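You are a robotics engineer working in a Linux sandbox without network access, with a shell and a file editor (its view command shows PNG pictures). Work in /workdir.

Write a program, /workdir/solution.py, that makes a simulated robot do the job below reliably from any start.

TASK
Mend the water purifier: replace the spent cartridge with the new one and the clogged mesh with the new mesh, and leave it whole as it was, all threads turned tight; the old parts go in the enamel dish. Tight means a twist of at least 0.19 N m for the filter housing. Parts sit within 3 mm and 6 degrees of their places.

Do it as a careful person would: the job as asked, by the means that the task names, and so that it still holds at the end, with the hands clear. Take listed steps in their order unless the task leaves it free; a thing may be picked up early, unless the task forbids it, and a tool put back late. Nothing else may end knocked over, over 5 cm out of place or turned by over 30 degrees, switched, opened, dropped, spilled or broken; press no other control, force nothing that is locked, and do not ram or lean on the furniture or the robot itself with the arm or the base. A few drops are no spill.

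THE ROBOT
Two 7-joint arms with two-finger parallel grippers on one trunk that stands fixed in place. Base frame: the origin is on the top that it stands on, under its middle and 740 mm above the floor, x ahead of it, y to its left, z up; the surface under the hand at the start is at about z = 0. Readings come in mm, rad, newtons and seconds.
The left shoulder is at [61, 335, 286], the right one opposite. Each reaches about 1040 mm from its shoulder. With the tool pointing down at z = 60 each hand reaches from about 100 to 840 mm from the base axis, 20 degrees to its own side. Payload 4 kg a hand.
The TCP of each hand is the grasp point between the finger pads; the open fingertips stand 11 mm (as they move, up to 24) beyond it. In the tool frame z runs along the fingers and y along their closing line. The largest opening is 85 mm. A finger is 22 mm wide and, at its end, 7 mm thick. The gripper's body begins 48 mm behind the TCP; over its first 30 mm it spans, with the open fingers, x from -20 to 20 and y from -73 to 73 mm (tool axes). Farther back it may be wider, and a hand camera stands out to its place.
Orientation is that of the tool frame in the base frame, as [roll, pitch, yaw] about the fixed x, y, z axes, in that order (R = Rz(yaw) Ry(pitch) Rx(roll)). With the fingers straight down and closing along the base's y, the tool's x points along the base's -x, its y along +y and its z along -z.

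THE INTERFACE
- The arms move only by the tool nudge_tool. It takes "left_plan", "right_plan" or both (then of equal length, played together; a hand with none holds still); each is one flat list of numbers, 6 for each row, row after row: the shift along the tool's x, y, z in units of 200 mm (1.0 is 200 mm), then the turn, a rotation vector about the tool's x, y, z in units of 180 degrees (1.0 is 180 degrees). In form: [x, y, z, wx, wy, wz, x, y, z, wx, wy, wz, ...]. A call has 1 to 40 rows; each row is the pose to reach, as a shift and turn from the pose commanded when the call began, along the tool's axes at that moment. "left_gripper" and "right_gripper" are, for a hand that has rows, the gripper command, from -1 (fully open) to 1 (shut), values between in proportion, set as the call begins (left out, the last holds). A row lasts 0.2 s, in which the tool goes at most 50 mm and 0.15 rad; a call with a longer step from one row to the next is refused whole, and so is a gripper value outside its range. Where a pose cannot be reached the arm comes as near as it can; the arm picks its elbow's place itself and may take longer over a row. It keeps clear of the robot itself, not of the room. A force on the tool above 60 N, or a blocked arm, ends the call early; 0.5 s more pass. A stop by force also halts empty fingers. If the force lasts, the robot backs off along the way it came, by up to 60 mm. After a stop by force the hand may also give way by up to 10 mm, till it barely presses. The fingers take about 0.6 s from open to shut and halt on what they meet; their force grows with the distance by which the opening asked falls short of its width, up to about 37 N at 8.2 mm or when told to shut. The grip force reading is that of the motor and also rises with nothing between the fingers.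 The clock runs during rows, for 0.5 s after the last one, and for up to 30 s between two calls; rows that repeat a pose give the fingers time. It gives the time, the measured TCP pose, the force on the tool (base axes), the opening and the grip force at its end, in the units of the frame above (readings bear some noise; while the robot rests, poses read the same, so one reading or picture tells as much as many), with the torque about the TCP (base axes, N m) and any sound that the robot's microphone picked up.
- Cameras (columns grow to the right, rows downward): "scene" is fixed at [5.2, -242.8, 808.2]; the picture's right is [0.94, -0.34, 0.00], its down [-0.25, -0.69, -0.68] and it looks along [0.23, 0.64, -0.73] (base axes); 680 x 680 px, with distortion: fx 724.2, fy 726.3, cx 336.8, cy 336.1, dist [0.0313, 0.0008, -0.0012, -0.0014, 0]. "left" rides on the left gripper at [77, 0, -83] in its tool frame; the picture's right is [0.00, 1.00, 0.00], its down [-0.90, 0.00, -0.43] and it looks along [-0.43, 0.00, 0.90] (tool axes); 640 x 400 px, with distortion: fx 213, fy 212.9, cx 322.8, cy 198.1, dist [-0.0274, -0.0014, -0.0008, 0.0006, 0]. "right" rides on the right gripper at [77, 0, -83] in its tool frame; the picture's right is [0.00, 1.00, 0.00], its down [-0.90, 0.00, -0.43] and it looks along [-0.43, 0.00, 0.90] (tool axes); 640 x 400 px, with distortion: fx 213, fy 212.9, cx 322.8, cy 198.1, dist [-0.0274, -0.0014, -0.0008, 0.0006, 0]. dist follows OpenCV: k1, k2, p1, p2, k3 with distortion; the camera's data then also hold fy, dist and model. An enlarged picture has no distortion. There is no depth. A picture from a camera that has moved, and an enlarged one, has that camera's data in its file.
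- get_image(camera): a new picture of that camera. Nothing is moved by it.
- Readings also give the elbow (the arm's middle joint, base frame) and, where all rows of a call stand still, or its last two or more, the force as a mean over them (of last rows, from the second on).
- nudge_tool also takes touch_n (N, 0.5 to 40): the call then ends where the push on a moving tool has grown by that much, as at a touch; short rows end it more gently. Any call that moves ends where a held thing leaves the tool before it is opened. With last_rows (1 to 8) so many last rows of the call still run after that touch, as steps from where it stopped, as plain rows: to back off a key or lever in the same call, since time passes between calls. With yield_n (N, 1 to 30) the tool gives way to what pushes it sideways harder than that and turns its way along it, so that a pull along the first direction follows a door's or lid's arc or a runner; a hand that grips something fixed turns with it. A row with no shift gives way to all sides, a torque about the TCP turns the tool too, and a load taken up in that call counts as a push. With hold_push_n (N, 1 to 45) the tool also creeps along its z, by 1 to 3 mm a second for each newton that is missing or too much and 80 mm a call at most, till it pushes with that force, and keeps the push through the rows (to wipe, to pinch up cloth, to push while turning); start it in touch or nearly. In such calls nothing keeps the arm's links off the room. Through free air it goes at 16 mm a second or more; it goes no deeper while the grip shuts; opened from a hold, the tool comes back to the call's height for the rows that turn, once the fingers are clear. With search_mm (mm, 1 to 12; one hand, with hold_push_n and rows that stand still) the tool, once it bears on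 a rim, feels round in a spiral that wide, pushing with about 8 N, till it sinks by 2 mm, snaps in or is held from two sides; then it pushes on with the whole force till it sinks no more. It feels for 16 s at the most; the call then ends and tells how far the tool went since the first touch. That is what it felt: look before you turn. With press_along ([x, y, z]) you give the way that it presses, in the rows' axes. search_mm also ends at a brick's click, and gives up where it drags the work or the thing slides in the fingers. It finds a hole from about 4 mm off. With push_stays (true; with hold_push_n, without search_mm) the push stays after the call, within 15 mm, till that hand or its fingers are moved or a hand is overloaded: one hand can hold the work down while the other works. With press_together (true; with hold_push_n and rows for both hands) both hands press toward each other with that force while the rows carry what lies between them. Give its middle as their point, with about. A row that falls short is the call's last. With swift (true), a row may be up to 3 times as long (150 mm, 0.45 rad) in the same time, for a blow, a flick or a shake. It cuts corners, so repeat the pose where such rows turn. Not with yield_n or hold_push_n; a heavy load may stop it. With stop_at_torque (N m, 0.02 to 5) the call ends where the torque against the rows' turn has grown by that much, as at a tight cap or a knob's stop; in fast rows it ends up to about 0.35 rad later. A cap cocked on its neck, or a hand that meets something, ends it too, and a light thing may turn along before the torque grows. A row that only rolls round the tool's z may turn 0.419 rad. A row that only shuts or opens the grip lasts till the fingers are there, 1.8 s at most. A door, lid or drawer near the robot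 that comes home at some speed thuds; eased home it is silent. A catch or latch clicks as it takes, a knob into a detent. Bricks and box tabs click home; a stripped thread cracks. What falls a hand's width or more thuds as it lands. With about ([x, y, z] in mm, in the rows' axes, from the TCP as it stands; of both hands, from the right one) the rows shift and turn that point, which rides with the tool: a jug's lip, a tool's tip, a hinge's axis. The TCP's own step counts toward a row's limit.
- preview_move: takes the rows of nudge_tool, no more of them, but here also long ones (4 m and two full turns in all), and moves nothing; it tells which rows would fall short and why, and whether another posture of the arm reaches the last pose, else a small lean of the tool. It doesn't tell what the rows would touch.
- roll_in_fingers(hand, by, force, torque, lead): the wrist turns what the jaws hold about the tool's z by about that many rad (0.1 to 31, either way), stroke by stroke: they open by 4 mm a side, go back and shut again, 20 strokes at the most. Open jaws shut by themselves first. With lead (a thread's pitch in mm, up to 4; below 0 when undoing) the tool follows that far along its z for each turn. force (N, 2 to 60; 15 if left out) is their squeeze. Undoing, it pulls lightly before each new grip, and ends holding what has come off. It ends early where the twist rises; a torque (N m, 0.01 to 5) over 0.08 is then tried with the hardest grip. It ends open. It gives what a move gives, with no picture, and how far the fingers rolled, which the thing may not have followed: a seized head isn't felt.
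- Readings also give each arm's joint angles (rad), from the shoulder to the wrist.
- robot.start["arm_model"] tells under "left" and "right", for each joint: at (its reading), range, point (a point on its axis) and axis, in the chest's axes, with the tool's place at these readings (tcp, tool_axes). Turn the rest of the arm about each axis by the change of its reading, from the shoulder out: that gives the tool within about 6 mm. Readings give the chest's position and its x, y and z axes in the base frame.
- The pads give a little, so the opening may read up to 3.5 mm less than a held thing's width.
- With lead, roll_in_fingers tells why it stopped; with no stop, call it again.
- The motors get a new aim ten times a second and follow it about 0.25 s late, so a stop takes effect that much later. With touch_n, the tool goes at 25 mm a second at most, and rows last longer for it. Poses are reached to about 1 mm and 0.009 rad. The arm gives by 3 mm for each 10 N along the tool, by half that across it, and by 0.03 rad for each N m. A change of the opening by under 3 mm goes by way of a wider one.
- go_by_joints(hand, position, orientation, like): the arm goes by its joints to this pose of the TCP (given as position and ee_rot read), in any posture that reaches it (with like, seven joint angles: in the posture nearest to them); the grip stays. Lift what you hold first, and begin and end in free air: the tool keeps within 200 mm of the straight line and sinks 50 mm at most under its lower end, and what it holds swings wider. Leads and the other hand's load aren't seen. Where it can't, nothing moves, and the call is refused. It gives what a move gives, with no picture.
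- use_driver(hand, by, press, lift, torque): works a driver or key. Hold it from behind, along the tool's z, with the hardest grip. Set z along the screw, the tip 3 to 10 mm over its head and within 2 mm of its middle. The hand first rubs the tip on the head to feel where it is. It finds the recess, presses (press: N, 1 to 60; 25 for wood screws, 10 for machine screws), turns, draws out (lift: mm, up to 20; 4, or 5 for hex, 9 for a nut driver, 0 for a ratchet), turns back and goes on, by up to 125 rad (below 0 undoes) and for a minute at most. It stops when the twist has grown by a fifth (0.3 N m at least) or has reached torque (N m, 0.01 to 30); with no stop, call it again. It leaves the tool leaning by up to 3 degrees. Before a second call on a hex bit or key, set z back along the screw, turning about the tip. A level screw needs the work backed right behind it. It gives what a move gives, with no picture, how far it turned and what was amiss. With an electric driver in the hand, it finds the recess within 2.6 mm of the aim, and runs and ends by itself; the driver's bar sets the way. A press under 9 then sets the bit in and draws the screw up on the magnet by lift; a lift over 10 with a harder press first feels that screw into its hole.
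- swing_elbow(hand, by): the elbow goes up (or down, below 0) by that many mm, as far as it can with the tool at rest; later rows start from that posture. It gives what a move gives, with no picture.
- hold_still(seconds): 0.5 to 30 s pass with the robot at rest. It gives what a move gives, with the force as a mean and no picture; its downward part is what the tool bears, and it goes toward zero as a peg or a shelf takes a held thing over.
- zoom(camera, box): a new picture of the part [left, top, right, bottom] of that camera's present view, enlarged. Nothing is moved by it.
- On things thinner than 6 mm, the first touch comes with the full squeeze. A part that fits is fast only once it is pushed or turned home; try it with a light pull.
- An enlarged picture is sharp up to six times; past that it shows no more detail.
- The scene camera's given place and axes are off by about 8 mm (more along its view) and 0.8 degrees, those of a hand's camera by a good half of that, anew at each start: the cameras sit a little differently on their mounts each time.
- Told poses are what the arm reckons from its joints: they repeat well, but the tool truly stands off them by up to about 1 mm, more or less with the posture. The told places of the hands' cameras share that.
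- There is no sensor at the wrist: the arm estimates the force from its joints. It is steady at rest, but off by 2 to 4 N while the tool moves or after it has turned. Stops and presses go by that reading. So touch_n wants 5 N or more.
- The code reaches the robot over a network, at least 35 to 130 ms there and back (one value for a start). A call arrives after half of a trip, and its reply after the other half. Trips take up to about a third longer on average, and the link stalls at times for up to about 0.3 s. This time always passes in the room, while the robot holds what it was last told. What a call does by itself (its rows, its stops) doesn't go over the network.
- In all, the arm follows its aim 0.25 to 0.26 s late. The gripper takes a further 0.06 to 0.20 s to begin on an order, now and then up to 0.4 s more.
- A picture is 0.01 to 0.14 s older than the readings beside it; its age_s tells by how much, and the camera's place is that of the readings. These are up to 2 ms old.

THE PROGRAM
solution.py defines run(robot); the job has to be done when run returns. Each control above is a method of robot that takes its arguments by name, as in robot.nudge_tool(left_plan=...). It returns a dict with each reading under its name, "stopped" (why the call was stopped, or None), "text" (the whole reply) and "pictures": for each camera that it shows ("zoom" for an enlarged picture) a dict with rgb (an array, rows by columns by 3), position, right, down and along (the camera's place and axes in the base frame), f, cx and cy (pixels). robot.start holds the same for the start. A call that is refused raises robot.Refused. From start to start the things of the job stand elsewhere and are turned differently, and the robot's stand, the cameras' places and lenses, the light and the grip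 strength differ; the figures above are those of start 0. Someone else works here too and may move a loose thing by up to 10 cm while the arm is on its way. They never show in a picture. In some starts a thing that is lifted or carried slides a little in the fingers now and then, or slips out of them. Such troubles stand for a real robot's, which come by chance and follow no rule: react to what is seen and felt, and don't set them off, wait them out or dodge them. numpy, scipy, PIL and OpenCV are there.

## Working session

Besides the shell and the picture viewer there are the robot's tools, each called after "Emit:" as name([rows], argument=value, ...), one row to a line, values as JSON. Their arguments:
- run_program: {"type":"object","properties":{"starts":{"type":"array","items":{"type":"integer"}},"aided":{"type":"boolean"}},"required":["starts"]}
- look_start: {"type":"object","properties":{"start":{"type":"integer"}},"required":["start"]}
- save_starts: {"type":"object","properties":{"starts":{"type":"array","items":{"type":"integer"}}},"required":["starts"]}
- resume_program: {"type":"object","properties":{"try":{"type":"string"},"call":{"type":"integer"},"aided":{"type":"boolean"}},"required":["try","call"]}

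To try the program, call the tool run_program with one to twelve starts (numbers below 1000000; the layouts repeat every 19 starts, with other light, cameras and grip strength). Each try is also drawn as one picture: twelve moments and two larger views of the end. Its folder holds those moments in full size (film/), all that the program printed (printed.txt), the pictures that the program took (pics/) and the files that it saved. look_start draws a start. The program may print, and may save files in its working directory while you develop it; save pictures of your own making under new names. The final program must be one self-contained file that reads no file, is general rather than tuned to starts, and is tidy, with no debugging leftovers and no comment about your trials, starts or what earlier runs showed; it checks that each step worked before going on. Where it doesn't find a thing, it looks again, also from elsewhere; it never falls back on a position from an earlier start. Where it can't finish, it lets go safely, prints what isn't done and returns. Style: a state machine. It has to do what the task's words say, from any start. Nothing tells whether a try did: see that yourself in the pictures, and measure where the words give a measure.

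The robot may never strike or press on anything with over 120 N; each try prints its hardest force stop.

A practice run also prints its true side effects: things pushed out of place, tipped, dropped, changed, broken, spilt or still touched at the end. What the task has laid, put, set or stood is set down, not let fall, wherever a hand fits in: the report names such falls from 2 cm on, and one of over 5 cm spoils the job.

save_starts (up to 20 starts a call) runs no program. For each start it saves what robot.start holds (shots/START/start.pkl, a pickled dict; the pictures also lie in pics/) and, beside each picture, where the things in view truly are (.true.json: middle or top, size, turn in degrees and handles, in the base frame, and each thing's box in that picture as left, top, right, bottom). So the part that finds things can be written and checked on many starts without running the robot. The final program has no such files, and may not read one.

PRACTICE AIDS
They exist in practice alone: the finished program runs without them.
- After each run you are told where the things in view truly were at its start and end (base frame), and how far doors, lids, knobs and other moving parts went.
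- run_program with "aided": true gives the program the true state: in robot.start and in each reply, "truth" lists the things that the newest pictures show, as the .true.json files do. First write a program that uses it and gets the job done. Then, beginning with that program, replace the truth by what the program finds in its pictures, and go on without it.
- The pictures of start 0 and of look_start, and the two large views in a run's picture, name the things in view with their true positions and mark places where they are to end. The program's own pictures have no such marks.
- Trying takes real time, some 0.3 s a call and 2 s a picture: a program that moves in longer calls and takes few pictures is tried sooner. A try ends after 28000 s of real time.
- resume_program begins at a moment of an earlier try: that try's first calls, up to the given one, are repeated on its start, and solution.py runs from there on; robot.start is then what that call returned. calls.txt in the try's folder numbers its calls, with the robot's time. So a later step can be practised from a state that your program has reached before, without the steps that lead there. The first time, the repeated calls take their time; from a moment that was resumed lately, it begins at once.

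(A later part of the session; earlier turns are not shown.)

```bash
cd /workdir; cat dev/src/c_arm.py; sed -n 1,75p dev/src/b_vision.py
```

```text
# ---------------------------------------------------------------- moving

UPPER_ARM, FOREARM, HAND = 421, 314, 310
WIDEST = 85


class Setback(Exception):
    """A step did not work out; the job takes stock and tries again."""


def tool_axes(poses):
    return turned(poses[..., 3], poses[..., 4]) * [1, -1, -1]


def shifted(poses, shift):
    poses = np.array(poses, float)
    poses[..., :3] += shift
    return poses


def raised(poses, height):
    """The poses, lifted to that height if they are lower."""
    poses = np.array(poses, float)
    poses[..., 2] = np.maximum(poses[..., 2], height)
    return poses


def unlike(poses, pose):
    """How much the poses differ from that one, apart from their height: under 1 is much the same."""
    return apart(poses, pose) / 25 + abs(wrap(poses[:, 3:] - pose[3:])) @ [1.5, 2.5]


def line(start, goal, step=35, turn=0.12):
    change = np.r_[goal[:3] - start[:3], wrap(goal[3] - start[3]), goal[4] - start[4]]
    count = int(max(np.linalg.norm(change[:3]) / step, np.linalg.norm(change[3:]) / turn)) + 1
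    return start + np.linspace(0, 1, count + 1)[1:, None] * change


class Arm:
    """One arm with its gripper and camera. aim and aim_axes follow the commanded pose."""

    def __init__(self, robot, hand):
        self.robot, self.hand, self.reading = robot, hand, robot.start
        column = robot.start["arm_model"][hand]["point"][0]
        self.shoulder = np.array([column[0], column[1], 0]) + robot.start["chest position"]
        self.side = np.sign(self.shoulder[1])
        self.camera = Camera()
        self.sync()
        picture = robot.start["pictures"][hand]
        mount = {key: self.aim_axes.T @ picture[key] for key in ("right", "down", "along")}
        mount["position"] = self.aim_axes.T @ (picture["position"] - self.aim)
        self.finder = View({**picture, **mount}, self.camera, [])

    def read(self, name):
        return np.array(self.reading[f"{self.hand}_{name}"], float)

    @property
    def place(self):
        return self.read("position")

    @property
    def axes(self):
        return Rotation.from_euler("xyz", self.read("ee_rot")).as_matrix()

    @property
    def opening(self):
        return float(self.read("grip_width"))

    @property
    def pose(self):
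        axes = self.aim_axes
        return np.r_[self.aim, np.arctan2(axes[0, 1], -axes[1, 1]), np.arctan2(-axes[2, 0], -axes[2, 2])]

    def sync(self):
        """Reckons on from the measured pose, so that the next move makes up for what is off."""
        self.aim, self.aim_axes = self.place, self.axes

    def outreach(self, angle, distance, turn, height):
        """The upright pose at that bearing and distance from the shoulder; angles count toward the other arm."""
        angle, turn = -self.side * angle, -self.side * turn
        return np.r_[(self.shoulder + distance * toward(angle))[:2], height, angle + turn, 0]

    def wrist(self, poses):
        return poses[..., :3] - HAND * tool_axes(poses)[..., 2] - self.shoulder

    def posture(self, poses):
        """The joint angles that reach the poses with the elbow up."""
        wrist = self.wrist(poses)
        span = np.clip(np.linalg.norm(wrist, axis=-1), UPPER_ARM - FOREARM + 1, UPPER_ARM + FOREARM - 1)
        elbow = np.arccos((span ** 2 - UPPER_ARM ** 2 - FOREARM ** 2) / (2 * UPPER_ARM * FOREARM))
        shoulder = np.arccos(unit(wrist)[..., 2]) - np.arcsin(FOREARM * np.sin(elbow) / span)
        rest = np.swapaxes(turned(bearing(wrist), shoulder + elbow), -1, -2) @ tool_axes(poses)
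        return np.stack([
            -self.side * bearing(wrist), shoulder, 0 * elbow, elbow, self.side * bearing(rest[..., 2]),
            np.arccos(np.clip(rest[..., 2, 2], -1, 1)), -self.side * bearing(rest[..., 2, :])], -1)

    def ease(self, poses):
        """How far the joints stay from their limits: below 0 is out of reach, 1 is comfortable."""
        joints = self.posture(poses)
        low, high = [-2.7, -2, -1, 0.35, -1.9, 0.2, -2.85], [2.7, 2, 1, 2.49, 1.9, 1.95, 2.85]
        room = np.minimum(joints - low, high - joints) / [0.3, 0.3, 1, 0.35, 0.5, 0.25, 0.8]
        room[..., 3] = np.minimum((joints[..., 3] - low[3]) / 0.35, (high[3] - joints[..., 3]) / 0.1)
        return np.minimum(room.min(-1), 1)

    def swing(self, start, goal):
        """The poses of a move that takes the wrist round the shoulder."""
        def polar(pose):
            wrist = self.wrist(pose)
            return [bearing(wrist), np.hypot(*wrist[:2]), pose[2], wrap(pose[3] - bearing(wrist)), pose[4]]

        angle, radius, height, turn, lean = np.linspace(polar(start), polar(goal), 600).T
        places = self.shoulder + radius[:, None] * toward(angle) \
            - HAND * np.sin(lean)[:, None] * toward(angle + turn)
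        poses = np.c_[places[:, :2], height, angle + turn, lean]
        steps = np.diff(poses, axis=0)
        rows = np.maximum(np.linalg.norm(steps[:, :3], axis=1) / 40, np.linalg.norm(steps[:, 3:], axis=1) / 0.13)
        rows = np.r_[0, np.cumsum(rows + 1e-9)]
        marks = np.linspace(0, rows[-1], int(rows[-1]) + 2)[1:]
        return np.stack([np.interp(marks, rows, column) for column in poses.T], -1)

    def plan(self, poses):
        shifts = (poses[:, :3] - self.aim) @ self.aim_axes / 200
        turns = Rotation.from_matrix(self.aim_axes.T @ tool_axes(poses)).as_rotvec() / np.pi
        for before, turn in zip(turns, turns[1:]):
            if np.linalg.norm(turn - before) > 1:
                turn -= 2 * unit(turn)
        return {f"{self.hand}_plan": np.c_[shifts, turns].ravel().tolist()}

    def can_follow(self, poses):
        some = np.unique(np.linspace(0, len(poses) - 1, 40).round().astype(int))
        try:
            reply = self.robot.preview_move(**self.plan(poses[some]))
        except self.robot.Refused:
            return False
        return not any("fall short" in key for key in reply)

    def play(self, poses, rest=2, **options):
        """Moves through the poses in one call; tells whether it got to the end without a stop."""
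        poses = np.vstack([poses] + [poses[-1]] * rest)
        self.reading = self.robot.nudge_tool(**self.plan(poses), **options)
        self.aim, self.aim_axes = poses[-1, :3], tool_axes(poses[-1])
        if any("out of reach" in key for key in self.reading):
            self.sync()
            raise Setback("the arm fell short")
        if self.reading["stopped"]:
            self.sync()
        return not self.reading["stopped"]

    def travel(self, poses):
        """Moves through free air, and brings the elbow back up whenever it drifts aside."""
        for stretch in np.array_split(poses, 1 + len(poses) // 22):
            if not self.play(stretch, rest=1):
                raise Setback(self.reading["stopped"])
            if np.linalg.norm(self.read("wrist_force")) > 20:
                raise Setback("the arm has met something")
            if abs(self.read("joint angles")[2]) > 0.45:
                self.take_posture(stretch[-1])

    def take_posture(self, pose):
        angles = Rotation.from_matrix(tool_axes(pose)).as_euler("xyz")
        try:
            self.reading = self.robot.go_by_joints(
                hand=self.hand, position=pose[:3].tolist(), orientation=angles.tolist(),
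                like=self.posture(pose).tolist())
        except self.robot.Refused:
            return False
        self.sync()
        if self.reading["stopped"]:
            raise Setback(self.reading["stopped"])
        return True

    def go(self, pose, step=25):
        """Moves straight to a pose nearby."""
        self.sync()
        poses = line(self.pose, pose, step)
        for stretch in np.array_split(poses, 1 + len(poses) // 38):
            if not self.play(stretch):
                raise Setback(self.reading["stopped"])

    def line_up(self, pose, point=(0, 0, 0)):
        """Goes to the pose until that point of the tool frame is truly over its place."""
        for _ in range(3):
            self.go(pose)
            if apart(self.place + self.axes @ point, pose[:3] + tool_axes(pose) @ point) < 0.35:
                break

    def feel(self, pose, step, depth):
        """Feels its way down to the pose; tells whether it got below the height depth."""
        for _ in range(8):
            self.sync()
            height = self.place[2]
            if self.play(line(self.pose, pose, step)[:38], touch_n=7) and self.place[2] > self.aim[2] + 1.5:
                self.relax()
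            if self.place[2] < depth or self.place[2] > height - 1:
                break
        return self.place[2] < depth

    def wait(self, seconds):
        self.reading = self.robot.hold_still(seconds=seconds)
        self.sync()

    def relax(self):
        """Stops pushing."""
        self.play(np.r_[self.place, self.pose[3:]][None], rest=0)

    def jaws(self, opening):
        command = float(np.clip(1 - 2 * opening / WIDEST, -1, 1))
        self.play(self.pose[None], rest=0, **{f"{self.hand}_gripper": command})

    def roll(self, angle, rise=0.0, step=0.14, **options):
        """Turns the upright tool, anticlockwise from above; tells whether it got to the end."""
        shares = np.linspace(0, 1, int(abs(angle) / step) + 2)[1:, None]
        return self.play(self.pose + shares * [0, 0, rise, angle, 0], **options)

    def look(self, things=(), margin=12):
        """Takes a picture: of the whole view or, enlarged, of the things."""
        if things:
            points = np.vstack([thing.world(lump.corners) for thing in things for lump in thing.lumps])
            points, size = (points - self.place) @ self.axes, self.finder.size
            spots = np.clip(self.finder.project(points), 0, size)
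            reach = np.ptp(spots, axis=0) / 2 + margin / self.finder.grain(points[points[:, 2].argmin()])
            reach = size * np.clip((reach / size).max(), 0.09, 0.49)
            middle = np.clip((spots.min(0) + spots.max(0)) / 2, reach, size - reach)
            box = np.r_[middle - reach, middle + reach].round().astype(int).tolist()
            picture = self.robot.zoom(camera=self.hand, box=box)["pictures"]["zoom"]
        else:
            picture = self.robot.get_image(camera=self.hand)["pictures"][self.hand]
        return View(picture, self.camera, self.place + hand_hulls(self.opening) @ self.axes.T)


# ---------------------------------------------------------------- seeing

def tint(rgb):
    """Redness, blueness and brightness, on log scales."""
    red, green, blue = np.moveaxis(np.log(np.asarray(rgb, np.float32) + 6), -1, 0)
    return np.stack([red - green, blue - green, (red + green + blue) / 3], -1)


class Camera:
    """What is learnt about a hand's camera: its mount's shift, turn and scale, and its colour cast."""

    def __init__(self):
        self.error = np.zeros(7)
        self.cast = np.zeros(3, np.float32)

    def balance(self, views):
        """Takes the colour cast from the wood of the table."""
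        ground = grid(np.arange(50, 450, 6), np.arange(-300, 400, 6), 0)
        tints = np.vstack([tint(view.rgb[view.pixels(ground[view.shows(ground)])]) for view in views])
        mode = tint(WOOD)
        for _ in range(20):
            distances = np.linalg.norm((tints - mode)[:, :2], axis=1)
            mode = np.median(tints[distances <= max(0.15, np.percentile(distances, 10))], 0)
        self.cast = mode - tint(WOOD)


class View:
    """A picture freed of distortion, with the camera's pose and the fingers that stand in it."""

    def __init__(self, picture, camera, fingers):
        self.camera, self.fingers = camera, fingers
        self.told_eye = np.array(picture["position"], float)
        told_axes = np.array([picture["right"], picture["down"], picture["along"]], float).T
        self.told_axes = Rotation.from_matrix(told_axes).as_matrix()
        self.focus = np.array([picture["f"], picture.get("fy", picture["f"])], float)
        self.centre = np.array([picture["cx"], picture["cy"]], float)
        self.rgb = np.ascontiguousarray(picture["rgb"], np.uint8)
        self.size = np.array(self.rgb.shape[1::-1])
        if picture.get("dist") is not None:
            lens = np.vstack([np.c_[np.diag(self.focus), self.centre], UP])
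            self.rgb = cv2.undistort(self.rgb, lens, np.array(picture["dist"], float))
        self.slopes, self.likenesses = {}, {}

    @property
    def eye(self):
        return self.told_eye + self.told_axes @ self.camera.error[:3]

    def project(self, points):
        axes = self.told_axes @ cv2.Rodrigues(self.camera.error[3:6])[0]
        rays = ((points - self.eye).reshape(-1, 3) @ axes).reshape(points.shape)
        focus = self.focus * (1 + self.camera.error[6])
        return rays[..., :2] / np.maximum(rays[..., 2:], 1) * focus + self.centre

    def within(self, spots):
        return (np.minimum(spots[..., 0], spots[..., 1]) > 3) \
            & (spots[..., 0] < self.size[0] - 4) & (spots[..., 1] < self.size[1] - 4)

    def pixels(self, points):
        spots = np.clip(self.project(points) + 0.5, 0, self.size - 1).astype(int)
        return spots[..., 1], spots[..., 0]

    def grain(self, point):
        """The size of a pixel at that point."""
        return max((point - self.eye) @ self.told_axes[:, 2], 30) / self.focus[0]

    @cached_property
    def clear(self):
        """The pixels that are neither on the border nor hidden by the fingers."""
        mask = np.zeros(self.rgb.shape[:2], np.uint8)
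        mask[4:-4, 4:-4] = 1
        for hull in self.fingers:
            spots = np.clip(self.project(hull), -9999, 9999)
            cv2.fillConvexPoly(mask, cv2.convexHull(spots.astype(np.int32)), 0)
        return mask > 0
```

```bash
cd /workdir; cat dev/src/d_room.py
```

```text
# ---------------------------------------------------------------- the table and what is on it

SHUT_HEIGHT = 30
PITCH = 3
THREAD = 3 * FULL_TURN
ROUGH_EDGES, ENOUGH_EDGES, CLEAR_EDGES = 0.22, 0.37, 0.48
ENOUGH_COLOUR = 0.15
TABLE_AREA = np.array([[-120, -620], [700, 620]])


class Table:
    """Where the things are, as far as the camera has told.

    An unknown thing has not been seen yet, a missing one has to be looked for, and a confirmed
    one has just been found where it was thought to be. engaged is the angle by which the housing
    is turned onto its thread.
    """

    def __init__(self, stand):
        self.stand, self.wall, self.leaflet = stand, make_wall(), make_leaflet()
        self.foot, self.neck = make_foot(), make_neck()
        self.dish = make_tray("enamel dish", WHITE, 180, 150, 30)
        self.tray = make_tray("blue tray", TRAY_BLUE, 167, 147, 10)
        self.housing, self.retainer = make_housing(), make_retainer()
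        self.cartridge = make_cartridge("new cartridge", CAP_BLUE, PLEATS)
        self.mesh = make_mesh("new mesh", GREEN, WIRE)
        self.worn = [make_cartridge("spent cartridge", SLATE, RUST), make_mesh("clogged mesh", OLIVE, RUST)]
        self.wanted = [self.cartridge, self.mesh, self.retainer, self.housing]
        self.mounted, self.held, self.overviews, self.engaged = [], None, [], THREAD
        for part in (*self.worn, self.retainer):
            self.mount(part, part.seat)
        self.mount(self.housing, SHUT_HEIGHT)
        self.unknown = {group[0] for group in self.groups()}
        self.missing, self.confirmed = {self.foot, self.leaflet}, set()

    def mount(self, part, height):
        part.place, part.axes = self.foot.world(height * UP), self.foot.axes
        if part not in self.mounted:
            self.mounted.append(part)

    def unmount(self, part):
        if part in self.mounted:
            self.mounted.remove(part)

    def miss(self, thing):
        """Gives the thing up for lost; a housing on its thread can only have gone with the purifier."""
        if thing is self.housing and self.engaged > 0:
            thing = self.foot
        self.unmount(thing)
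        self.missing.add(thing)
        raise Setback(f"the {thing.name} is not where it was")

    @property
    def purifier(self):
        return [self.foot, self.neck, *self.mounted]

    @property
    def stack_top(self):
        return max(thing.place[2] + thing.high[2] for thing in self.purifier[1:])

    @property
    def loose(self):
        return [part for part in self.wanted + self.worn if part not in self.mounted and part is not self.held]

    def groups(self):
        return [self.purifier] + [[thing] for thing in (self.leaflet, self.dish, self.tray, *self.loose)]

    def located(self, thing):
        return thing not in self.unknown and thing not in self.missing

    def screens(self, skip=()):
        things = [thing for group in self.groups() if self.located(group[0]) for thing in group]
        return [thing for thing in (self.stand, *things, self.held) if thing and thing not in skip]

    def gap(self, points, skip=()):
        things = [thing for group in self.groups() if group[0] not in self.unknown for thing in group]
        things += [self.stand] + [self.wall] * (self.leaflet in things)
        return np.min([thing.gap(points) for thing in things if thing not in skip], 0)

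    def floor(self, places):
        """The places, set on whatever bears a part there."""
        places = places * [1, 1, 0]
        for thing, height, margin in ((self.tray, 4, -3), (self.dish, 4, -3), (self.foot, 30, -8)):
            if self.located(thing):
                places[..., 2] = np.where(thing.covers(places, margin), height, places[..., 2])
        return places

    def in_dish(self, part):
        return part in self.loose and self.located(part) and part.middle[2] < 65 \
            and self.dish.covers(part.world(part.corners), 3).all()

    def bare(self, places):
        """Whether the overviews show an empty surface at each place and round it."""
        points = self.floor(places[:, None] + np.vstack([loop(radius, 0, count=8) for radius in (15, 45)]))
        shown = [view.likeness(colour)[view.pixels(points)] for view in self.overviews for colour in (WOOD, TRAY_BLUE)]
        return (np.max(shown, 0) > 0.6).all(1)

    def options(self, thing, reach, fallen):
        """The poses, as (places, axes), in which to look for a thing within reach of its last place."""
        low, high = TABLE_AREA
        if thing not in self.unknown:
            low, high = np.maximum(low, thing.middle[:2] - reach), np.minimum(high, thing.middle[:2] + reach)
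        step = 4.5 if isinstance(thing, Part) else 14 if thing is self.leaflet else 9
        places = grid(np.arange(low[0], high[0], step), np.arange(low[1], high[1], step), 0)
        yaws = np.arange(24) * FULL_TURN / 24
        if not isinstance(thing, Part):
            for other in filter(self.located, (self.foot, self.leaflet, self.dish, self.tray)):
                places = places[~other.covers(places, 25)]
            return [(places, turned(yaw)) for yaw in (yaws[:12] if thing in (self.dish, self.tray) else yaws)]
        places, girth = self.floor(places), min(thing.radius, thing.height / 2)
        places = places[self.gap(places + girth * UP, self.missing) > girth - 12]
        if not fallen:
            return [(places, np.eye(3))]
        places = np.vstack([places, self.foot.world(grid(0, 0, self.stack_top - np.array([0, 5, 10])))])
        attitudes = [turned(yaw, tilt) for tilt in thing.rests for yaw in (yaws if 0 < tilt < np.pi else [0.0])]
        seats = self.foot.world(grid(0, 0, np.arange(thing.seat, max(thing.seat + 1, self.stack_top), 4)))
        return [(seats, np.eye(3))] + [(places - thing.sole(axes), axes) for axes in attitudes]

    def find(self, views, reach=np.inf, fallen=False, least_edges=ENOUGH_EDGES):
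        """Looks in the views for the missing things."""
        for group in self.groups():
            first, before, middle = group[0], Body(group), group[0].middle
            if first in self.missing:
                options, leaning = self.options(first, reach, fallen), fallen and isinstance(first, Part)
                edges, colours = search(group, views, self.screens(), options, leaning)
                if edges < least_edges or colours < ENOUGH_COLOUR:
                    before.put(np.zeros(6))
                    continue
                if fallen and apart(first.middle, middle) < 8:
                    self.confirmed.add(first)
                self.missing.discard(first)
                self.unknown.discard(first)

    def refresh(self, views):
        """Follows up the things that wide views show well; tells whether any of them is gone."""
        missed = len(self.missing)
        for group in self.groups():
            first, body, screens = group[0], Body(group, group[0].middle), self.screens(group)
            if not self.located(first) or first in self.confirmed:
                continue
            good = [view for view in views
                    if view.grain(first.middle) < 2 and Outline(view, group, screens).share > 0.55]
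            least_edges = ENOUGH_EDGES if first in self.loose else CLEAR_EDGES
            if good and fit(body, good, screens, (3, 3, 0, 0, 0, 0.03)) < least_edges:
                body.put(np.zeros(6))
                self.missing.add(first)
        return len(self.missing) > missed

    def measure_purifier(self, view):
        """Measures where the purifier stands, and checks that its topmost part is still on it."""
        body, top = Body(self.purifier), self.mounted[-1:]
        if fit(body, [view], self.screens(), (6, 6, 0, 0, 0, 0.01)) < ENOUGH_EDGES:
            body.put(np.zeros(6))
            self.miss(top[0] if top and self.foot in self.confirmed else self.foot)
        if top and agreement(top, [view], self.screens(top))[0] < 0.28:
            self.miss(top[0])

    def measure(self, part, view):
        """Measures a part that stands upright or, if that fits clearly worse, one that leans or lies."""
        before, results = Body([part]), []
        if abs(part.axes[2, 2]) > 0.98:
            axes = np.diag([1, np.sign(part.axes[2, 2]), np.sign(part.axes[2, 2])])
            part.place, part.axes = part.middle - axes[:, 2] * part.height / 2, axes
            span = (7, 7, 0.5 if part in self.mounted else 4, 0, 0, 0)
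            results.append((fit(Body([part]), [view], self.screens(), span), 0.1, Body([part])))
        if not results or results[0][0] < 0.6:
            before.put(np.zeros(6))
            body = Body([part], part.middle, part.axes)
            results.append((fit(body, [view], self.screens(), (7, 7, 7, 0.15, 0.15, 0)), 0, Body([part])))
        quality, _, best = max(results, key=lambda result: result[0] + result[1])
        (before if quality < ENOUGH_EDGES else best).put(np.zeros(6))
        if quality < ENOUGH_EDGES:
            self.miss(part)


# ---------------------------------------------------------------- planning

CARRY_HEIGHT = 158
LEANS = np.arange(-12, 13) * 0.25
MOST_LEAN = 1.6
HEADINGS = np.arange(32) * FULL_TURN / 32
PLAY = 17
SHOVE = 55
HUBS = grid((1.1, 1.6, 0.5), (175, 350), (0, -1.5, 1.5))
PALM = grid((-28, 0, 28), (-15, 15), -46)

# A grip's lean is that of the tool when the part in it is upright. A delivery is final if its spot
# is where the part belongs, and its tilt is the part's when it is let go.
Grip = namedtuple("Grip", "cost handle lean pose")
Delivery = namedtuple("Delivery", "cost final spot tilt pose")


def lack(amount, wanted):
    """The share by which the amount falls short of what is wanted."""
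    return np.maximum(1 - amount / wanted, 0)


class Hold:
    """How a part sits in the fingers: its width there, and its origin and axes in the tool frame."""

    def __init__(self, part, width, place, axes):
        self.part, self.width = part, width
        self.offset, self.axes = axes.T @ (part.place - place), axes.T @ part.axes
        if part.reversible and self.height < part.height / 5:
            self.offset, self.axes = self.offset + part.height * self.axes[:, 2], self.axes * [1, -1, -1]

    @property
    def height(self):
        """How far up the part the TCP is."""
        return -self.offset @ self.axes[:, 2]

    @property
    def lean(self):
        """The lean of the tool at which the part is upright."""
        return np.arctan2(-self.axes[0, 2], -self.axes[2, 2])

    @property
    def suits_fitting(self):
        """Whether the fingers are out of the way, and the camera sees the part from the side."""
        return self.height > self.part.handle.height - 10 and -0.35 < self.lean < 1.15

    def follow(self, place, axes):
        self.part.place, self.part.axes = place + axes @ self.offset, axes @ self.axes

    def poses(self, spots, headings, tilt):
        """The poses of the tool that set the part on the spots with that tilt."""
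        poses = np.c_[spots, headings, np.full(len(spots), wrap(self.lean + tilt))]
        return shifted(poses, -tool_axes(poses) @ self.offset - turned(poses[:, 3]) @ self.part.sole(turned(0.0, tilt)))

    def balls(self):
        return np.c_[self.part.skin @ self.axes.T + self.offset, np.zeros(len(self.part.skin))]


class Planner:
    """Chooses poses and ways that are within reach, clear of the things, and not yet tried in vain."""

    def __init__(self, arm, table):
        self.arm, self.table, self.tried = arm, table, []

    def clearance(self, poses, balls, skip=()):
        points = poses[:, None, :3] + balls[:, :3] @ np.swapaxes(tool_axes(poses), 1, 2)
        over_floor = points[..., 2] - self.table.floor(points)[..., 2] - balls[:, 3]
        return np.minimum(self.table.gap(points, skip) - balls[:, 3], 3 * over_floor).min(1)

    def cost(self, poses, balls, skip=()):
        """What speaks against each pose: infinite if it is out of reach or too near to something."""
        ease, cost = self.arm.ease(poses), np.full(len(poses), np.inf)
        good = (ease > 0) & (abs(poses[:, 4]) < MOST_LEAN)
        if good.any():
            room = self.clearance(poses[good], balls, skip)
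            cost[good] = np.where(room > 1.5, 2 * lack(room, 35) ** 2 + 2.5 * lack(room, 5), np.inf)
        for tried in self.tried:
            cost += 2 * (unlike(poses, tried) < 1)
        behind_mast = (self.arm.shoulder + self.arm.wrist(poses))[:, 0] < 0
        wrist_turn = self.arm.posture(poses)[:, 6]
        return cost + behind_mast + (1 - ease) ** 2 + 0.02 * wrist_turn ** 2 + 0.75 * poses[:, 4] ** 2

    def ways(self, start, goal):
        """Ways round the shoulder to the goal: ever higher ones, then those by way of a hub."""
        for stops in [[]] + [[self.arm.outreach(*hub, 260)] for hub in HUBS]:
            for height in [0, 330] if stops else [0, *np.arange(max(start[2], goal[2]), 400, 40)]:
                corners = raised([start, *stops, goal], height)
                legs = list(map(self.arm.swing, corners, corners[1:]))
                if height > start[2]:
                    legs = [line(start, corners[0]), corners[0]] + legs
                if height > goal[2]:
                    legs = legs + [corners[-1], line(corners[-1], goal)]
                yield np.vstack(legs)

    def route(self, goal, hold=None, then=()):
        """A clear way to the goal from which the arm can go on to further poses, or None."""
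        arm = self.arm
        arm.sync()
        balls = hand_balls(arm.opening)
        if hold:
            balls = np.vstack([balls, hold.balls()])
        room = min(15, self.clearance(np.array([arm.pose, goal]), balls).min() - 2)
        ease = min(0, arm.ease(arm.pose)) - 0.1
        ways = (way for way in self.ways(arm.pose, goal)
                if arm.ease(way).min() > ease and self.clearance(way, balls).min() > room)
        return next((way for way in islice(ways, 6) if arm.can_follow(np.vstack([way, *then]))), None)

    def grip_poses(self, part, handle, lean):
        """The poses that take the part by the handle so that it is upright when the tool has that lean."""
        axis, tip = part.axes[:, 2], fingertip(handle.width)
        headings = np.r_[HEADINGS, bearing(axis), bearing(axis) + np.pi]
        headings = headings[abs(toward(headings + np.pi / 2) @ axis) < 0.02]
        leans = wrap(lean + np.arctan2(toward(headings) @ axis, axis[2]))
        poses = np.c_[np.tile(part.world(handle.height * UP), (len(leans), 1)), headings, leans]

        def overreach(height, angle):
            return tip + (11 * abs(np.sin(angle)) - height) / np.maximum(np.cos(angle), 0.01)

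        over_floor = np.minimum(poses[:, 2] - self.table.floor(poses[:, :3])[:, 2] - 4, handle.depth)
        back = np.maximum(overreach(over_floor, leans), max(overreach(handle.height - handle.ledge, lean), 0))
        from_below = np.isfinite(handle.ledge) and np.cos(lean) < 0
        return shifted(poses, -back[:, None] * tool_axes(poses)[..., 2])[(back < tip + 0.5) & (not from_below)]

    @staticmethod
    def over(poses, part):
        return raised(poses, max(CARRY_HEIGHT + 22, part.top + 50))

    @staticmethod
    def outlooks(poses, spots):
        """For poses that set a part on the spots: those above, and those aside that show the spots."""
        above = shifted(poses, (CARRY_HEIGHT - spots[:, 2:]) * UP)
        return above, shifted(above, -np.clip(55 - 130 * poses[:, 4:], 0, 80) * toward(poses[:, 3]))

    def spare_spots(self, part):
        """Bare places round the purifier where the part can wait, and what speaks against each."""
        arm, table, steps = self.arm, self.table, np.arange(-360, 361, 18)
        spots = table.floor(table.foot.place + grid(steps, steps, 0))
        spots = spots[table.bare(spots) & ~table.dish.covers(spots) & (spots[:, 0] > 60) & (spots[:, 2] < 10)]
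        cost = apart(spots, table.foot.place) / 300 + 3 * lack(table.gap(spots + 90 * UP, [part]), 110)
        for other in table.loose:
            if other is not part:
                cost += 3 * lack(apart(spots, other.middle), 170)
        poses = np.c_[spots + (part.handle.height + 10) * UP, bearing(spots - arm.shoulder), np.zeros(len(spots))]
        for ease in map(arm.ease, (poses, *self.outlooks(poses, spots))):
            cost += np.where(ease > 0, (1 - ease) / 2, 9)
        return spots, cost

    def spots(self, part, final):
        """The best places where the part may be set down, and what speaks against each."""
        table = self.table
        if not final:
            spots, cost = self.spare_spots(part)
        elif part in table.worn:
            local = grid((-52, -40, -25, 0, 25, 40, 52), (-36, -18, 0, 18, 36), 0)
            spots = table.floor(table.dish.world(local))
            cost = apart(abs(local), np.array([40, 0])) / 30 - apart(spots, self.arm.shoulder) / 400
        else:
            return table.foot.world(part.seat * UP)[None], np.zeros(1)
        room = np.min([table.gap(spots + height * UP, [part]) for height in (6, 25, 70)], 0) - part.radius
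        cost, best = cost + lack(room, 30), []
        for i in np.argsort(cost):
            if len(best) < 16 and room[i] > 10 and (apart(spots[best], spots[i]) > (15 if final else 30)).all():
                best.append(i)
        return spots[best], cost[best] - cost[best].min(initial=np.inf)

    def deliveries(self, hold, targets):
        """The ways to set the part down on the targets {final: (spots, costs)}, the better kinds first."""
        part, table = hold.part, self.table
        tilts = {*part.rests, *[0.5, 1.0] * bool(part.height < part.radius)} - {np.pi}
        tilts = sorted(tilts | {-tilt for tilt in tilts}, key=lambda tilt: (abs(tilt), tilt))
        balls = hand_balls(hold.width + PLAY)
        for final, (places, place_costs) in targets.items():
            fitting = final and part in table.wanted
            spots, spot_costs = places.repeat(len(HEADINGS), 0), place_costs.repeat(len(HEADINGS))
            headings, skip = np.tile(HEADINGS, len(places)), [part] + table.mounted * fitting
            for tilt in [0] * bool(hold.suits_fitting) if fitting else tilts:
                poses = hold.poses(spots, headings, tilt)
                costs = [self.cost(stage, balls, skip) for stage in (poses, *self.outlooks(poses, spots))]
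                if tilt:
                    costs.append(self.cost(shifted(poses, 8 * UP), hold.balls(), skip))
                if abs(tilt) > 1.5 and not final:
                    costs.append(self.cost(np.c_[poses[:, :4], np.full(len(poses), 0.7 * np.sign(tilt))], balls, skip))
                cost = spot_costs + np.max(costs, 0) + (abs(tilt) / 3 if final else 4 + 2 * abs(tilt))
                for i in np.argsort(cost)[:min(np.isfinite(cost).sum(), 25)]:
                    yield Delivery(cost[i], final, spots[i], tilt, poses[i])

    def targets(self, part, due):
        return {final: self.spots(part, final) for final in ([True, False] if due else [False])}

    def grips(self, part):
        """The grips for which the hand has room, in lists of those that hold the part alike."""
        mounted = self.table.mounted
        handles = part.handles[:1] if part in mounted else part.handles
        if part.axes[2, 2] < 0.9:
            handles = handles + [handle._replace(depth=5) for handle in handles]
        for rank, handle in enumerate(handles):
            balls = np.vstack([hand_balls(handle.width + PLAY), finger_balls(handle.width)])
            skip = [part] + mounted * bool(rank == 0 and apart(part.middle, self.table.foot.place) < 15)
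            for lean in LEANS:
                poses = self.grip_poses(part, handle, lean)
                if len(poses) and part.gap(poses[0, :3] + PALM @ tool_axes(poses[0]).T).min() > 2:
                    costs = np.maximum(self.cost(poses, balls, skip), self.cost(self.over(poses, part), balls, skip))
                    costs += (rank + max(-lean, 0)) / 3
                    yield [Grip(costs[i], handle, lean, poses[i]) for i in np.argsort(costs) if np.isfinite(costs[i])]

    def pick(self, part, due):
        """The best grip on the part that also serves to set it down, and the way to above it."""
        targets, grips = self.targets(part, due), []
        for alike in sorted(filter(None, self.grips(part)), key=lambda alike: alike[0].cost):
            cost, handle, _, pose = alike[0]
            if sum(grip.cost < cost + 1 for grip in grips) > 12:
                break
            onward = next(self.deliveries(Hold(part, handle.width, pose[:3], tool_axes(pose)), targets), None)
            grips += [grip._replace(cost=grip.cost + onward.cost) for grip in alike if onward]
        for grip in sorted(grips, key=lambda grip: grip.cost)[:40]:
            way = self.route(self.over(grip.pose, part), then=[grip.pose])
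            if way is not None:
                return grip, way
        return None, None

    def shove(self, part):
        """The poses between which the shut fingers shove a hemmed-in part toward open space, and the way."""
        table, balls, choices = self.table, hand_balls(0), []
        skin, attitudes = part.world(part.skin), grid(HEADINGS[::2], (-0.7, -0.35, 0, 0.35, 0.7))
        for direction in toward(bearing(part.axes[:, 2]) + HEADINGS[::2]):
            gaps = [table.gap(skin + 2 * UP + length * direction, [part]).min() for length in np.linspace(0, SHOVE, 4)]
            behind = part.middle + direction * (((skin - part.middle) @ direction).min() - 18)
            tip = np.r_[behind[:2], max(part.bottom, table.floor(behind)[2]) + min(14, part.top - part.bottom - 10)]
            starts = np.c_[np.tile(tip, (len(attitudes), 1)), attitudes]
            starts = shifted(starts, -fingertip(0) * tool_axes(starts)[..., 2])
            stages = [shifted(starts, length * direction) for length in np.linspace(0, SHOVE + 10, 4)]
            costs = [self.cost(stage, balls, [part]) for stage in stages]
            costs += [self.cost(stage, balls) for stage in (starts, self.over(starts, part))]
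            goal = part.middle + SHOVE * direction
            room = min(table.gap(goal + grid(0, 0, (0, 60)), [part]).min(), goal[0] - TABLE_AREA[0, 0] - 80, 90)
            if min(gaps) > min(gaps[0], 2) - 3 and room > 0:
                overreach = max(apart(goal, self.arm.shoulder) - 520, 0)
                choices += zip(np.max(costs, 0) + (overreach - room) / 12, starts, stages[-1])
        choices = sorted((choice for choice in choices if np.isfinite(choice[0])), key=lambda choice: choice[0])
        for _, start, end in choices[:30]:
            way = self.route(self.over(start, part), then=[start, end, self.over(end, part)])
            if way is not None:
                return start, end, way
        table.missing.add(part)
        raise Setback(f"the {part.name} is out of reach")

    def deliver(self, hold, due):
        """The best delivery of the held part, and the way to a pose that shows its spot."""
        for delivery in self.deliveries(hold, self.targets(hold.part, due)):
            above, aside = self.outlooks(delivery.pose[None], delivery.spot[None])
            way = self.route(aside[0], hold, then=[above, delivery.pose])
            if way is not None:
                return delivery, way
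        raise Setback(f"no place for the {hold.part.name} is within reach")

    def strokes(self, direction):
        """The widest stroke that the upright hand can make on the housing, and the way to its start."""
        housing, balls = self.table.housing, hand_balls(WIDEST)
        turns = np.arange(-16, 17) * 0.15
        poses = grid(*housing.world(housing.handle.height * UP), bearing(housing.place - self.arm.shoulder) + turns, 0)
        free = (self.clearance(poses, balls, self.table.mounted) > 12) & (self.arm.ease(poses) > 0)
        for count in (26, 22, 18, 14, 10, 7):
            starts = [i for i in range(len(turns) - count) if free[i:i + count + 1].all()]
            for i in sorted(starts, key=lambda i: abs(turns[i] + turns[i + count]))[::3]:
                stroke = poses[i:i + count + 1][::direction]
                way = self.route(self.over(stroke[0], housing), then=stroke)
                if way is not None:
                    return stroke[0, 3], count * 0.15, way
        raise Setback("the hand has no room to turn the housing")
```

```bash
cd /workdir; cat dev/src/e_job.py
```

```text
# ---------------------------------------------------------------- the job

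RUNNING_TWIST, TIGHT_TWIST, SURE_EXCESS = 0.12, 0.19, 0.65
MOST_SETBACKS = 25
MOST_SECONDS = 4500

# Viewpoints as (bearing from the shoulder toward the other arm, distance, turn of the wrist).
OVERVIEWS = ((0.76, 305, 0), (0.5, 210, -1.6), (1.12, 520, -2.1), (1.05, 520, -0.5), (1.15, 445, 1.9), (0.85, 260, 1.9))
FAR_VIEWS = ((0.0, 300, 2), (-0.5, 260, 2), (0.6, 520, 2), (1.25, 590, 2), (1.25, 590, -2), (1.9, 200, -2))
# Views round a place as (bearing from it, counted from the way out from the shoulder, turn of the wrist).
NEAR_VIEWS = ((3.1, 1.3), (1.6, 0), (-1.6, 0), (0, -1.3))
# Views for the calibration as (turn of the wrist, height, offset toward the camera's side, lean).
CLOSE_VIEWS = ((2.2, 215, 0, 0), (1.5, 290, -60, 0), (0.75, 200, -55, 0), (0.3, 190, 10, 0), (0, 200, 0, 0.45),
               (-0.2, 215, -10, -0.35), (-0.8, 215, 0, 0), (-1.5, 290, 30, 0), (-2.2, 200, -45, 0))


class State(Enum):
    PREPARE = auto()
    SURVEY = auto()
    CALIBRATE = auto()
    CHOOSE = auto()
    UNSCREW = auto()
    FETCH = auto()
    SHOVE = auto()
    CARRY = auto()
    SET_DOWN = auto()
    TIGHTEN = auto()
    INSPECT = auto()
    RECOVER = auto()
    GIVE_UP = auto()
    END = auto()


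class Job:
    """The state machine: the method named after a state does its work and gives the next state.

    part is the part being worked on. If it is due it goes where it belongs, else it is set aside.
    """

    def __init__(self, robot):
        self.robot = robot
        self.arm, self.idle = Arm(robot, "right"), Arm(robot, "left")
        self.waiting = np.r_[self.idle.shoulder + [260, 10 * self.idle.side, 405], 0, -0.7]
        self.table = Table(make_stand([self.arm.shoulder, self.idle.shoulder], self.waiting[:3]))
        self.planner = Planner(self.arm, self.table)
        self.prepared = self.calibrated = self.tight = self.inspected = False
        self.part = self.hold = self.delivery = self.heading = None
        self.due, self.vain_surveys = False, 0

    def run(self):
        state, setbacks = State.PREPARE, 0
        while state is not State.END:
            if setbacks > MOST_SETBACKS or self.arm.reading["t"] > MOST_SECONDS:
                state = State.GIVE_UP
            try:
                state = getattr(self, state.name.lower())()
            except Exception as trouble:  # Whatever has gone wrong, the hand has to be got clear.
                print(f"{state.name}: {trouble}")
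                setbacks += 1
                state = State.END if state is State.GIVE_UP else State.RECOVER
        undone = self.undone()
        print("Not done: " + "; ".join(undone) if undone else "The purifier is mended.")

    def undone(self):
        table = self.table
        left = [f"the {part.name} is not in the dish" for part in table.worn if not table.in_dish(part)]
        left += [f"the {part.name} is not fitted" for part in table.wanted if part not in table.mounted]
        if not self.tight:
            left.append("the housing has not been turned tight")
        return left if left or self.inspected else ["the result has not been checked"]

    # -- states

    def prepare(self):
        """Parks the idle arm and brings the working arm over the table."""
        for arm in (self.idle, self.arm):
            arm.sync()
            with suppress(Setback):
                arm.go(raised(arm.pose, 410), step=40)
        if not (self.idle.take_posture(self.waiting) and self.arm.take_posture(self.arm.outreach(*OVERVIEWS[0], 400))):
            raise Setback("the arms cannot take their working postures")
        self.prepared = True
        return State.CHOOSE

    def choose(self):
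        """Picks the next step from what is known about the things."""
        table = self.table
        if not self.prepared:
            return State.PREPARE
        if table.missing:
            return State.SURVEY
        if not self.calibrated:
            return State.CALIBRATE
        if self.hold:
            return State.CARRY
        astray = [part for part in table.loose if apart(part.middle, table.foot.place) < 75]
        astray += [part for part in table.worn if part in table.loose and not table.in_dish(part)]
        sound = table.mounted == table.wanted[:len(table.mounted)]
        due = table.wanted[len(table.mounted):][:1] if sound else []
        if astray:
            self.part = astray[0]
        elif not sound:
            self.part = table.mounted[-1]
        elif due:
            self.part = due[0]
        else:
            return State.INSPECT if self.tight else State.TIGHTEN
        self.due = self.part in table.worn + due
        return State.UNSCREW if self.part is table.housing and self.part in table.mounted else State.FETCH

    def survey(self):
        """Looks for what is missing: round its last place, over the table, then farther afield."""
        table, views = self.table, []
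        lost = [group[0] for group in table.groups() if group[0] in table.missing - table.unknown]
        if not self.calibrated:
            table.overviews = self.look_from(OVERVIEWS, (350 - 20 * self.vain_surveys, 290))
            self.arm.camera.balance(table.overviews)
            table.find(table.overviews, least_edges=ROUGH_EDGES)
            table.wall.place, table.wall.axes = table.leaflet.place, table.leaflet.axes
        elif lost:
            views = self.look_from(self.viewpoints_round(lost[0].middle), (270, 350))
            table.find(views, 250, fallen=True, least_edges=CLEAR_EDGES)
            if table.refresh(views):
                table.find(views, 250, fallen=True, least_edges=CLEAR_EDGES)
        for viewpoints in (OVERVIEWS, FAR_VIEWS):
            if self.calibrated and table.missing:
                views += self.look_from(viewpoints, (350, 290))
                table.find(views, fallen=True)
        if self.calibrated:
            table.missing -= {table.leaflet, table.tray}
        self.vain_surveys = self.vain_surveys + 1 if table.missing else 0
        if self.vain_surveys < 3:
            return State.CHOOSE
        print("Nowhere to be seen: " + ", ".join(sorted(thing.name for thing in table.missing)))
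        return State.GIVE_UP

    def calibrate(self):
        """Calibrates the camera on the purifier, and then finds all things in the overviews."""
        table, views = self.table, []
        for turn, height, offset, lean in CLOSE_VIEWS:
            heading = bearing(table.foot.place - self.arm.shoulder) - self.arm.side * turn
            if self.try_to_reach(np.r_[table.foot.place + offset * toward(heading) + height * UP, heading, lean]):
                views.append(self.look(table.purifier[1:], 25))
        if len(views) < 5 or calibrate(self.arm.camera, table.purifier, views, table.screens()) < ENOUGH_EDGES:
            self.arm.camera.error = np.zeros(7)
            table.miss(table.foot)
        self.calibrated = True
        table.missing = {table.foot, table.leaflet} | table.unknown
        table.find(table.overviews, 45)
        return State.CHOOSE

    def unscrew(self):
        """Eases the housing loose, runs it up its thread, and lifts it if the foot stays down."""
        arm, table = self.arm, self.table
        heading, sweep = self.reach_housing(1)
        self.tight = False
        for _ in range(6):
            if table.engaged > THREAD - 0.5 and self.feel_twist(heading, 0.3) > RUNNING_TWIST:
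                table.engaged = THREAD - 0.3
        goal = min(-0.4, table.engaged - 1.5)
        while table.engaged > goal + 0.01:
            self.grip_housing(heading)
            self.turn_housing(min(sweep, table.engaged - goal))
        arm.relax()
        pose = arm.pose
        arm.go(shifted(pose, 14 * UP), step=4)
        foot = Body([table.foot])
        fit(foot, [self.look()], table.screens(), (5, 5, 14, 0, 0, 0.3))
        risen = table.foot.place[2] - foot.pivot[2]
        foot.put(np.zeros(6))
        if risen > 7:
            arm.feel(shifted(pose, -3 * UP), 2, pose[2] + 2)
            raise Setback("the thread still holds")
        table.engaged = 0
        return self.take(Hold(table.housing, table.housing.handle.width, pose[:3], tool_axes(pose)))

    def fetch(self):
        """Measures the part from above, grips it and lifts it."""
        arm, table, part = self.arm, self.table, self.part
        grip, way = self.planner.pick(part, self.due)
        if grip is None and part in table.mounted:
            raise Setback(f"no grip on the {part.name} is within reach")
        if grip is None:
            return State.SHOVE
        arm.travel(way)
        arm.jaws(grip.handle.width + PLAY)
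        if self.glance():
            return State.CHOOSE
        view = self.look([table.neck, part] if part in table.mounted else [part])
        if part in table.mounted:
            table.measure_purifier(view)
        table.measure(part, view)
        poses = self.planner.grip_poses(part, grip.handle, grip.lean)
        poses = poses[unlike(poses, grip.pose) < 1]
        if not len(poses):
            raise Setback(f"the {part.name} needs another grip than it seemed")
        pose = poses[unlike(poses, grip.pose).argmin()]
        self.planner.tried.append(pose)
        self.descend(part, pose)
        arm.line_up(pose)
        self.close_on(part, grip.handle.width)
        hold = Hold(part, grip.handle.width, arm.place, arm.axes)
        hold.offset[1] = 0
        return self.take(hold)

    def shove(self):
        """Shoves a part that has fallen where the fingers cannot get round it."""
        arm, part = self.arm, self.part
        start, end, way = self.planner.shove(part)
        self.planner.tried.append(start)
        arm.travel(way)
        arm.jaws(0)
        self.table.missing.add(part)
        self.descend(part, start)
        arm.play(line(arm.pose, end, 4), touch_n=7)
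        arm.go(self.planner.over(arm.pose, part))
        arm.jaws(WIDEST)
        return State.CHOOSE

    def carry(self):
        """Takes the part to beside its spot, and measures both the hold and the spot."""
        table = self.table
        self.measure_hold()
        self.delivery, way = self.planner.deliver(self.hold, self.due)
        self.arm.travel(way)
        self.measure_hold()
        if self.glance():
            return State.CHOOSE
        if self.delivery.final and self.part in table.wanted:
            table.measure_purifier(self.look(table.purifier[1:]))
            self.delivery = self.delivery._replace(spot=table.foot.world(self.part.seat * UP))
        return State.SET_DOWN

    def set_down(self):
        """Feels the part down onto its spot, lets go and looks how it stands."""
        arm, table, part, spot = self.arm, self.table, self.part, self.delivery.spot
        fitting = self.delivery.final and part in table.wanted
        entry = table.stack_top + 7 if fitting else spot[2] + 14
        tries = np.vstack([np.zeros((2, 3)), loop(1.5, 0, count=5)]) if fitting else np.zeros((2, 3))
        self.planner.tried.append(self.delivery.pose)
        arm.go(self.pose_for(spot, CARRY_HEIGHT))
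        self.lower(self.pose_for(spot, entry))
        self.measure_hold()
        self.check_unmoved()
        for offset in tries:
            arm.line_up(self.pose_for(spot + offset, entry - 3), self.hold.offset)
            pose = self.pose_for(spot + offset, spot[2])
            arm.feel(shifted(pose, -8 * UP), 2.5, pose[2] + 2)
            self.measure_hold()
            if fitting and part.bottom < spot[2] - 6:
                table.miss(table.foot)
            if part.bottom < spot[2] + (2.5 if fitting else 5):
                break
            entry = part.bottom + 7
            arm.go(shifted(arm.pose, 6 * UP))
        else:
            table.missing.add(table.dish if self.delivery.final and not fitting else table.foot)
            self.due = part in table.worn
            raise Setback(f"the {part.name} does not go down")
        self.let_go()
        if self.delivery.tilt:
            table.missing.add(part)
            return State.CHOOSE
        table.measure(part, self.look([part]))
        if fitting:
            if apart(part.place, spot) > 4 or part.place[2] > spot[2] + 3 or part.axes[2, 2] < 0.997:
                raise Setback(f"the {part.name} is not in its seat")
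            table.mount(part, part.seat)
        self.planner.tried.clear()
        table.confirmed.clear()
        return State.CHOOSE

    def tighten(self):
        """Runs the housing down its thread, then goes on in short strokes until their twists show it tight.

        One reading is noisy, so what the twists exceed that of the running thread by is summed up.
        """
        arm, table, housing = self.arm, self.table, self.table.housing
        heading, sweep = self.reach_housing(-1)
        free, hardest, excess = True, 0, 0
        while excess < SURE_EXCESS and table.engaged < THREAD + np.pi:
            if free and table.engaged < THREAD - 0.9:
                self.grip_housing(heading)
                free = self.turn_housing(-min(sweep, THREAD - 0.8 - table.engaged), stop_at_torque=0.6)
            else:
                twist = self.feel_twist(heading, -0.15)
                hardest, excess = max(hardest, twist), max(excess + twist - RUNNING_TWIST, 0)
                free = excess == 0
        print(f"The housing took a twist of {hardest:.2f} N m.")
        self.tight, table.engaged = hardest > TIGHT_TWIST, min(table.engaged, THREAD)
        arm.jaws(WIDEST)
        arm.go(self.planner.over(arm.pose, housing))
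        return State.INSPECT

    def inspect(self):
        """Checks the housing and the dish once more, and takes the hand away."""
        table, housing = self.table, self.table.housing
        if self.glance():
            return State.CHOOSE
        table.measure(housing, self.look([housing]))
        if housing.place[2] > table.foot.place[2] + SHUT_HEIGHT + 3:
            print("The housing has not come down: it is set on afresh.")
            self.part, self.due = housing, True
            return State.UNSCREW
        if not self.tight:
            raise Setback("the housing is not tight yet")
        way = table.dish.place - self.arm.shoulder
        self.approach(-self.arm.side * bearing(way), np.hypot(*way[:2]), -1.5, [260])
        if self.glance():
            return State.CHOOSE
        self.try_to_reach(self.arm.outreach(*OVERVIEWS[0], 350))
        self.inspected = True
        return State.END

    def recover(self):
        """Gets the hand clear, with the part if it is still in the fingers."""
        arm, table = self.arm, self.table
        arm.wait(1)
        if self.hold and not self.holds(self.hold.width):
            table.missing.add(self.part)
            self.hold.follow(arm.place, arm.axes)
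            self.part.place = table.floor(self.part.place)
            self.hold = table.held = None
        if self.hold:
            self.lift()
        else:
            arm.jaws(min(max(arm.opening, 45) + 12, WIDEST))
            arm.go(raised(arm.pose, CARRY_HEIGHT + 50))
        return State.CHOOSE

    def give_up(self):
        """Sets down what the hand holds, lets go and withdraws."""
        arm = self.arm
        with suppress(Setback):
            self.recover()
        if self.hold:
            try:
                self.delivery, way = self.planner.deliver(self.hold, due=False)
                arm.travel(way)
                arm.go(self.pose_for(self.delivery.spot, CARRY_HEIGHT))
            except Setback as trouble:
                print(f"The {self.part.name} is set down where it is: {trouble}")
            arm.feel(arm.pose * [1, 1, 0, 1, 1], 4, 0)
            self.let_go()
        return State.END

    # -- steps that the states share

    def viewpoints_round(self, place):
        way = place - self.arm.shoulder
        ways = [(way + 120 * toward(bearing(way) + angle), turn) for angle, turn in NEAR_VIEWS]
        return [(-self.arm.side * bearing(way), max(np.hypot(*way[:2]), 210), turn) for way, turn in ways]

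    def look_from(self, viewpoints, heights):
        """Takes a wide view from each viewpoint that the hand can approach, else from where it is."""
        return [self.look() for viewpoint in viewpoints if self.approach(*viewpoint, heights)] or [self.look()]

    def approach(self, angle, distance, turn, heights):
        """Takes the hand to the viewpoint or to one nearer to the shoulder; tells whether it could."""
        return any(self.try_to_reach(self.arm.outreach(angle, nearer, turn, height))
                   for nearer in np.arange(distance, 199, -70) for height in heights)

    def try_to_reach(self, pose):
        balls = np.vstack([hand_balls(WIDEST), *([self.hold.balls()] if self.hold else [])])
        if self.arm.ease(pose) < 0 or self.planner.clearance(pose[None], balls)[0] < 15:
            return False
        way = self.planner.route(pose, self.hold)
        if way is not None:
            self.arm.travel(way)
        return way is not None

    def look(self, *framing):
        if self.hold:
            self.hold.follow(self.arm.place, self.arm.axes)
        return self.arm.look(*framing)

    def glance(self):
        """Takes a wide look round; tells whether something has moved or gone."""
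        before = [(thing, thing.place, thing.world(thing.high)) for thing, *_ in self.table.groups()]
        return self.table.refresh([self.look()]) or any(
            apart(thing.place, place) > 8 or apart(thing.world(thing.high), corner) > 16
            for thing, place, corner in before)

    def check_unmoved(self):
        if self.glance():
            raise Setback("things have been moved")

    def lower(self, pose):
        if not self.arm.feel(pose, 4.5, pose[2] + 2):
            raise Setback("something is in the way down")

    def descend(self, part, pose):
        """Lowers the fingers beside the part, with a last look before they get there."""
        self.arm.go(self.planner.over(pose, part))
        self.lower(raised(pose, part.top + 30))
        self.check_unmoved()
        self.lower(shifted(pose, 2 * UP))

    def holds(self, width):
        return width - 4.5 < self.arm.opening < width + 2

    def close_on(self, part, width):
        self.arm.jaws(0)
        if not self.holds(width):
            raise Setback(f"the fingers missed the {part.name}")

    def take(self, hold):
        self.hold, self.table.held = hold, hold.part
        self.table.unmount(hold.part)
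        self.lift()
        return State.CARRY

    def let_go(self):
        self.arm.jaws(self.hold.width + PLAY)
        self.hold = self.table.held = None
        self.arm.go(self.planner.over(self.arm.pose, self.part))

    def lift(self):
        arm = self.arm
        arm.sync()
        lowest = (arm.place + self.hold.balls()[:, :3] @ arm.axes.T)[:, 2].min()
        arm.go(shifted(arm.pose, max(CARRY_HEIGHT - lowest, 0) * UP), step=12)

    def measure_hold(self):
        """Looks how the part sits in the fingers now."""
        arm, part = self.arm, self.part
        if not self.holds(self.hold.width):
            raise Setback(f"the {part.name} has slipped out")
        view = self.look([part])
        body = Body([part], arm.place, arm.axes @ turned(0.0, self.hold.lean))
        if fit(body, [view], self.table.screens(), (8, 1.2, 14, 0.015, 0.2, 0)) > ENOUGH_EDGES:
            self.hold = Hold(part, self.hold.width, arm.place, arm.axes)
        self.hold.follow(arm.place, arm.axes)

    def pose_for(self, spot, height):
        """The pose that holds the part at that height over the spot, in the way that was planned."""
        planned = self.delivery.pose
        pose = self.hold.poses(np.array([[*spot[:2], height]]), planned[3:4], self.delivery.tilt)[0]
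        if abs(pose[4] - planned[4]) > 0.25:
            raise Setback(f"the {self.part.name} has turned in the fingers")
        return pose

    def housing_grip(self, heading):
        """The pose that grips the housing at the height to which its thread has brought it."""
        table, housing = self.table, self.table.housing
        table.mount(housing, housing.seat - PITCH * np.clip(table.engaged, 0, THREAD) / FULL_TURN)
        return np.r_[housing.world(housing.handle.height * UP), heading, 0]

    def reach_housing(self, direction):
        """Sets the open fingers round the housing; gives the first heading and the angle of a stroke."""
        table = self.table
        self.arm.jaws(table.housing.handle.width + PLAY)
        heading, sweep, way = self.planner.strokes(direction)
        self.arm.travel(way)
        self.check_unmoved()
        table.measure_purifier(self.look(table.purifier[1:]))
        self.descend(table.housing, self.housing_grip(heading))
        self.heading = heading
        return heading, sweep

    def grip_housing(self, heading):
        """Takes a fresh grip at the start of a stroke, and bears down a little so that the foot stays put."""
        arm = self.arm
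        if self.heading != heading:
            arm.jaws(self.table.housing.handle.width + PLAY)
            arm.roll(heading - self.heading, 3, rest=0)
            self.heading = heading
        arm.line_up(self.housing_grip(heading))
        self.close_on(self.table.housing, self.table.housing.handle.width)
        arm.play(shifted(arm.pose, -3 * UP)[None], rest=0)

    def feel_twist(self, heading, angle):
        """Makes a short stroke; its twist is what the torque loses when the resting hand lets go."""
        self.grip_housing(heading)
        self.turn_housing(angle, step=0.05)
        loaded = self.arm.read("wrist_torque")[2]
        self.arm.jaws(self.table.housing.handle.width + PLAY)
        return np.sign(angle) * (self.arm.read("wrist_torque")[2] - loaded)

    def turn_housing(self, angle, **options):
        """Turns the gripped housing along its thread; tells whether the stroke got to its end."""
        arm, table, height = self.arm, self.table, self.housing_grip(0)[2]
        before, table.engaged = table.engaged, table.engaged - angle
        through = arm.roll(angle, self.housing_grip(0)[2] - height, **options)
        if not through:
            angle = angle / 2 + wrap(arm.pose[3] - self.heading - angle / 2)
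            table.engaged = before - angle
        self.heading += angle
        if not through and "stop_at_torque" not in options:
            raise Setback(arm.reading["stopped"])
        return through


def run(robot):
    Job(robot).run()
```

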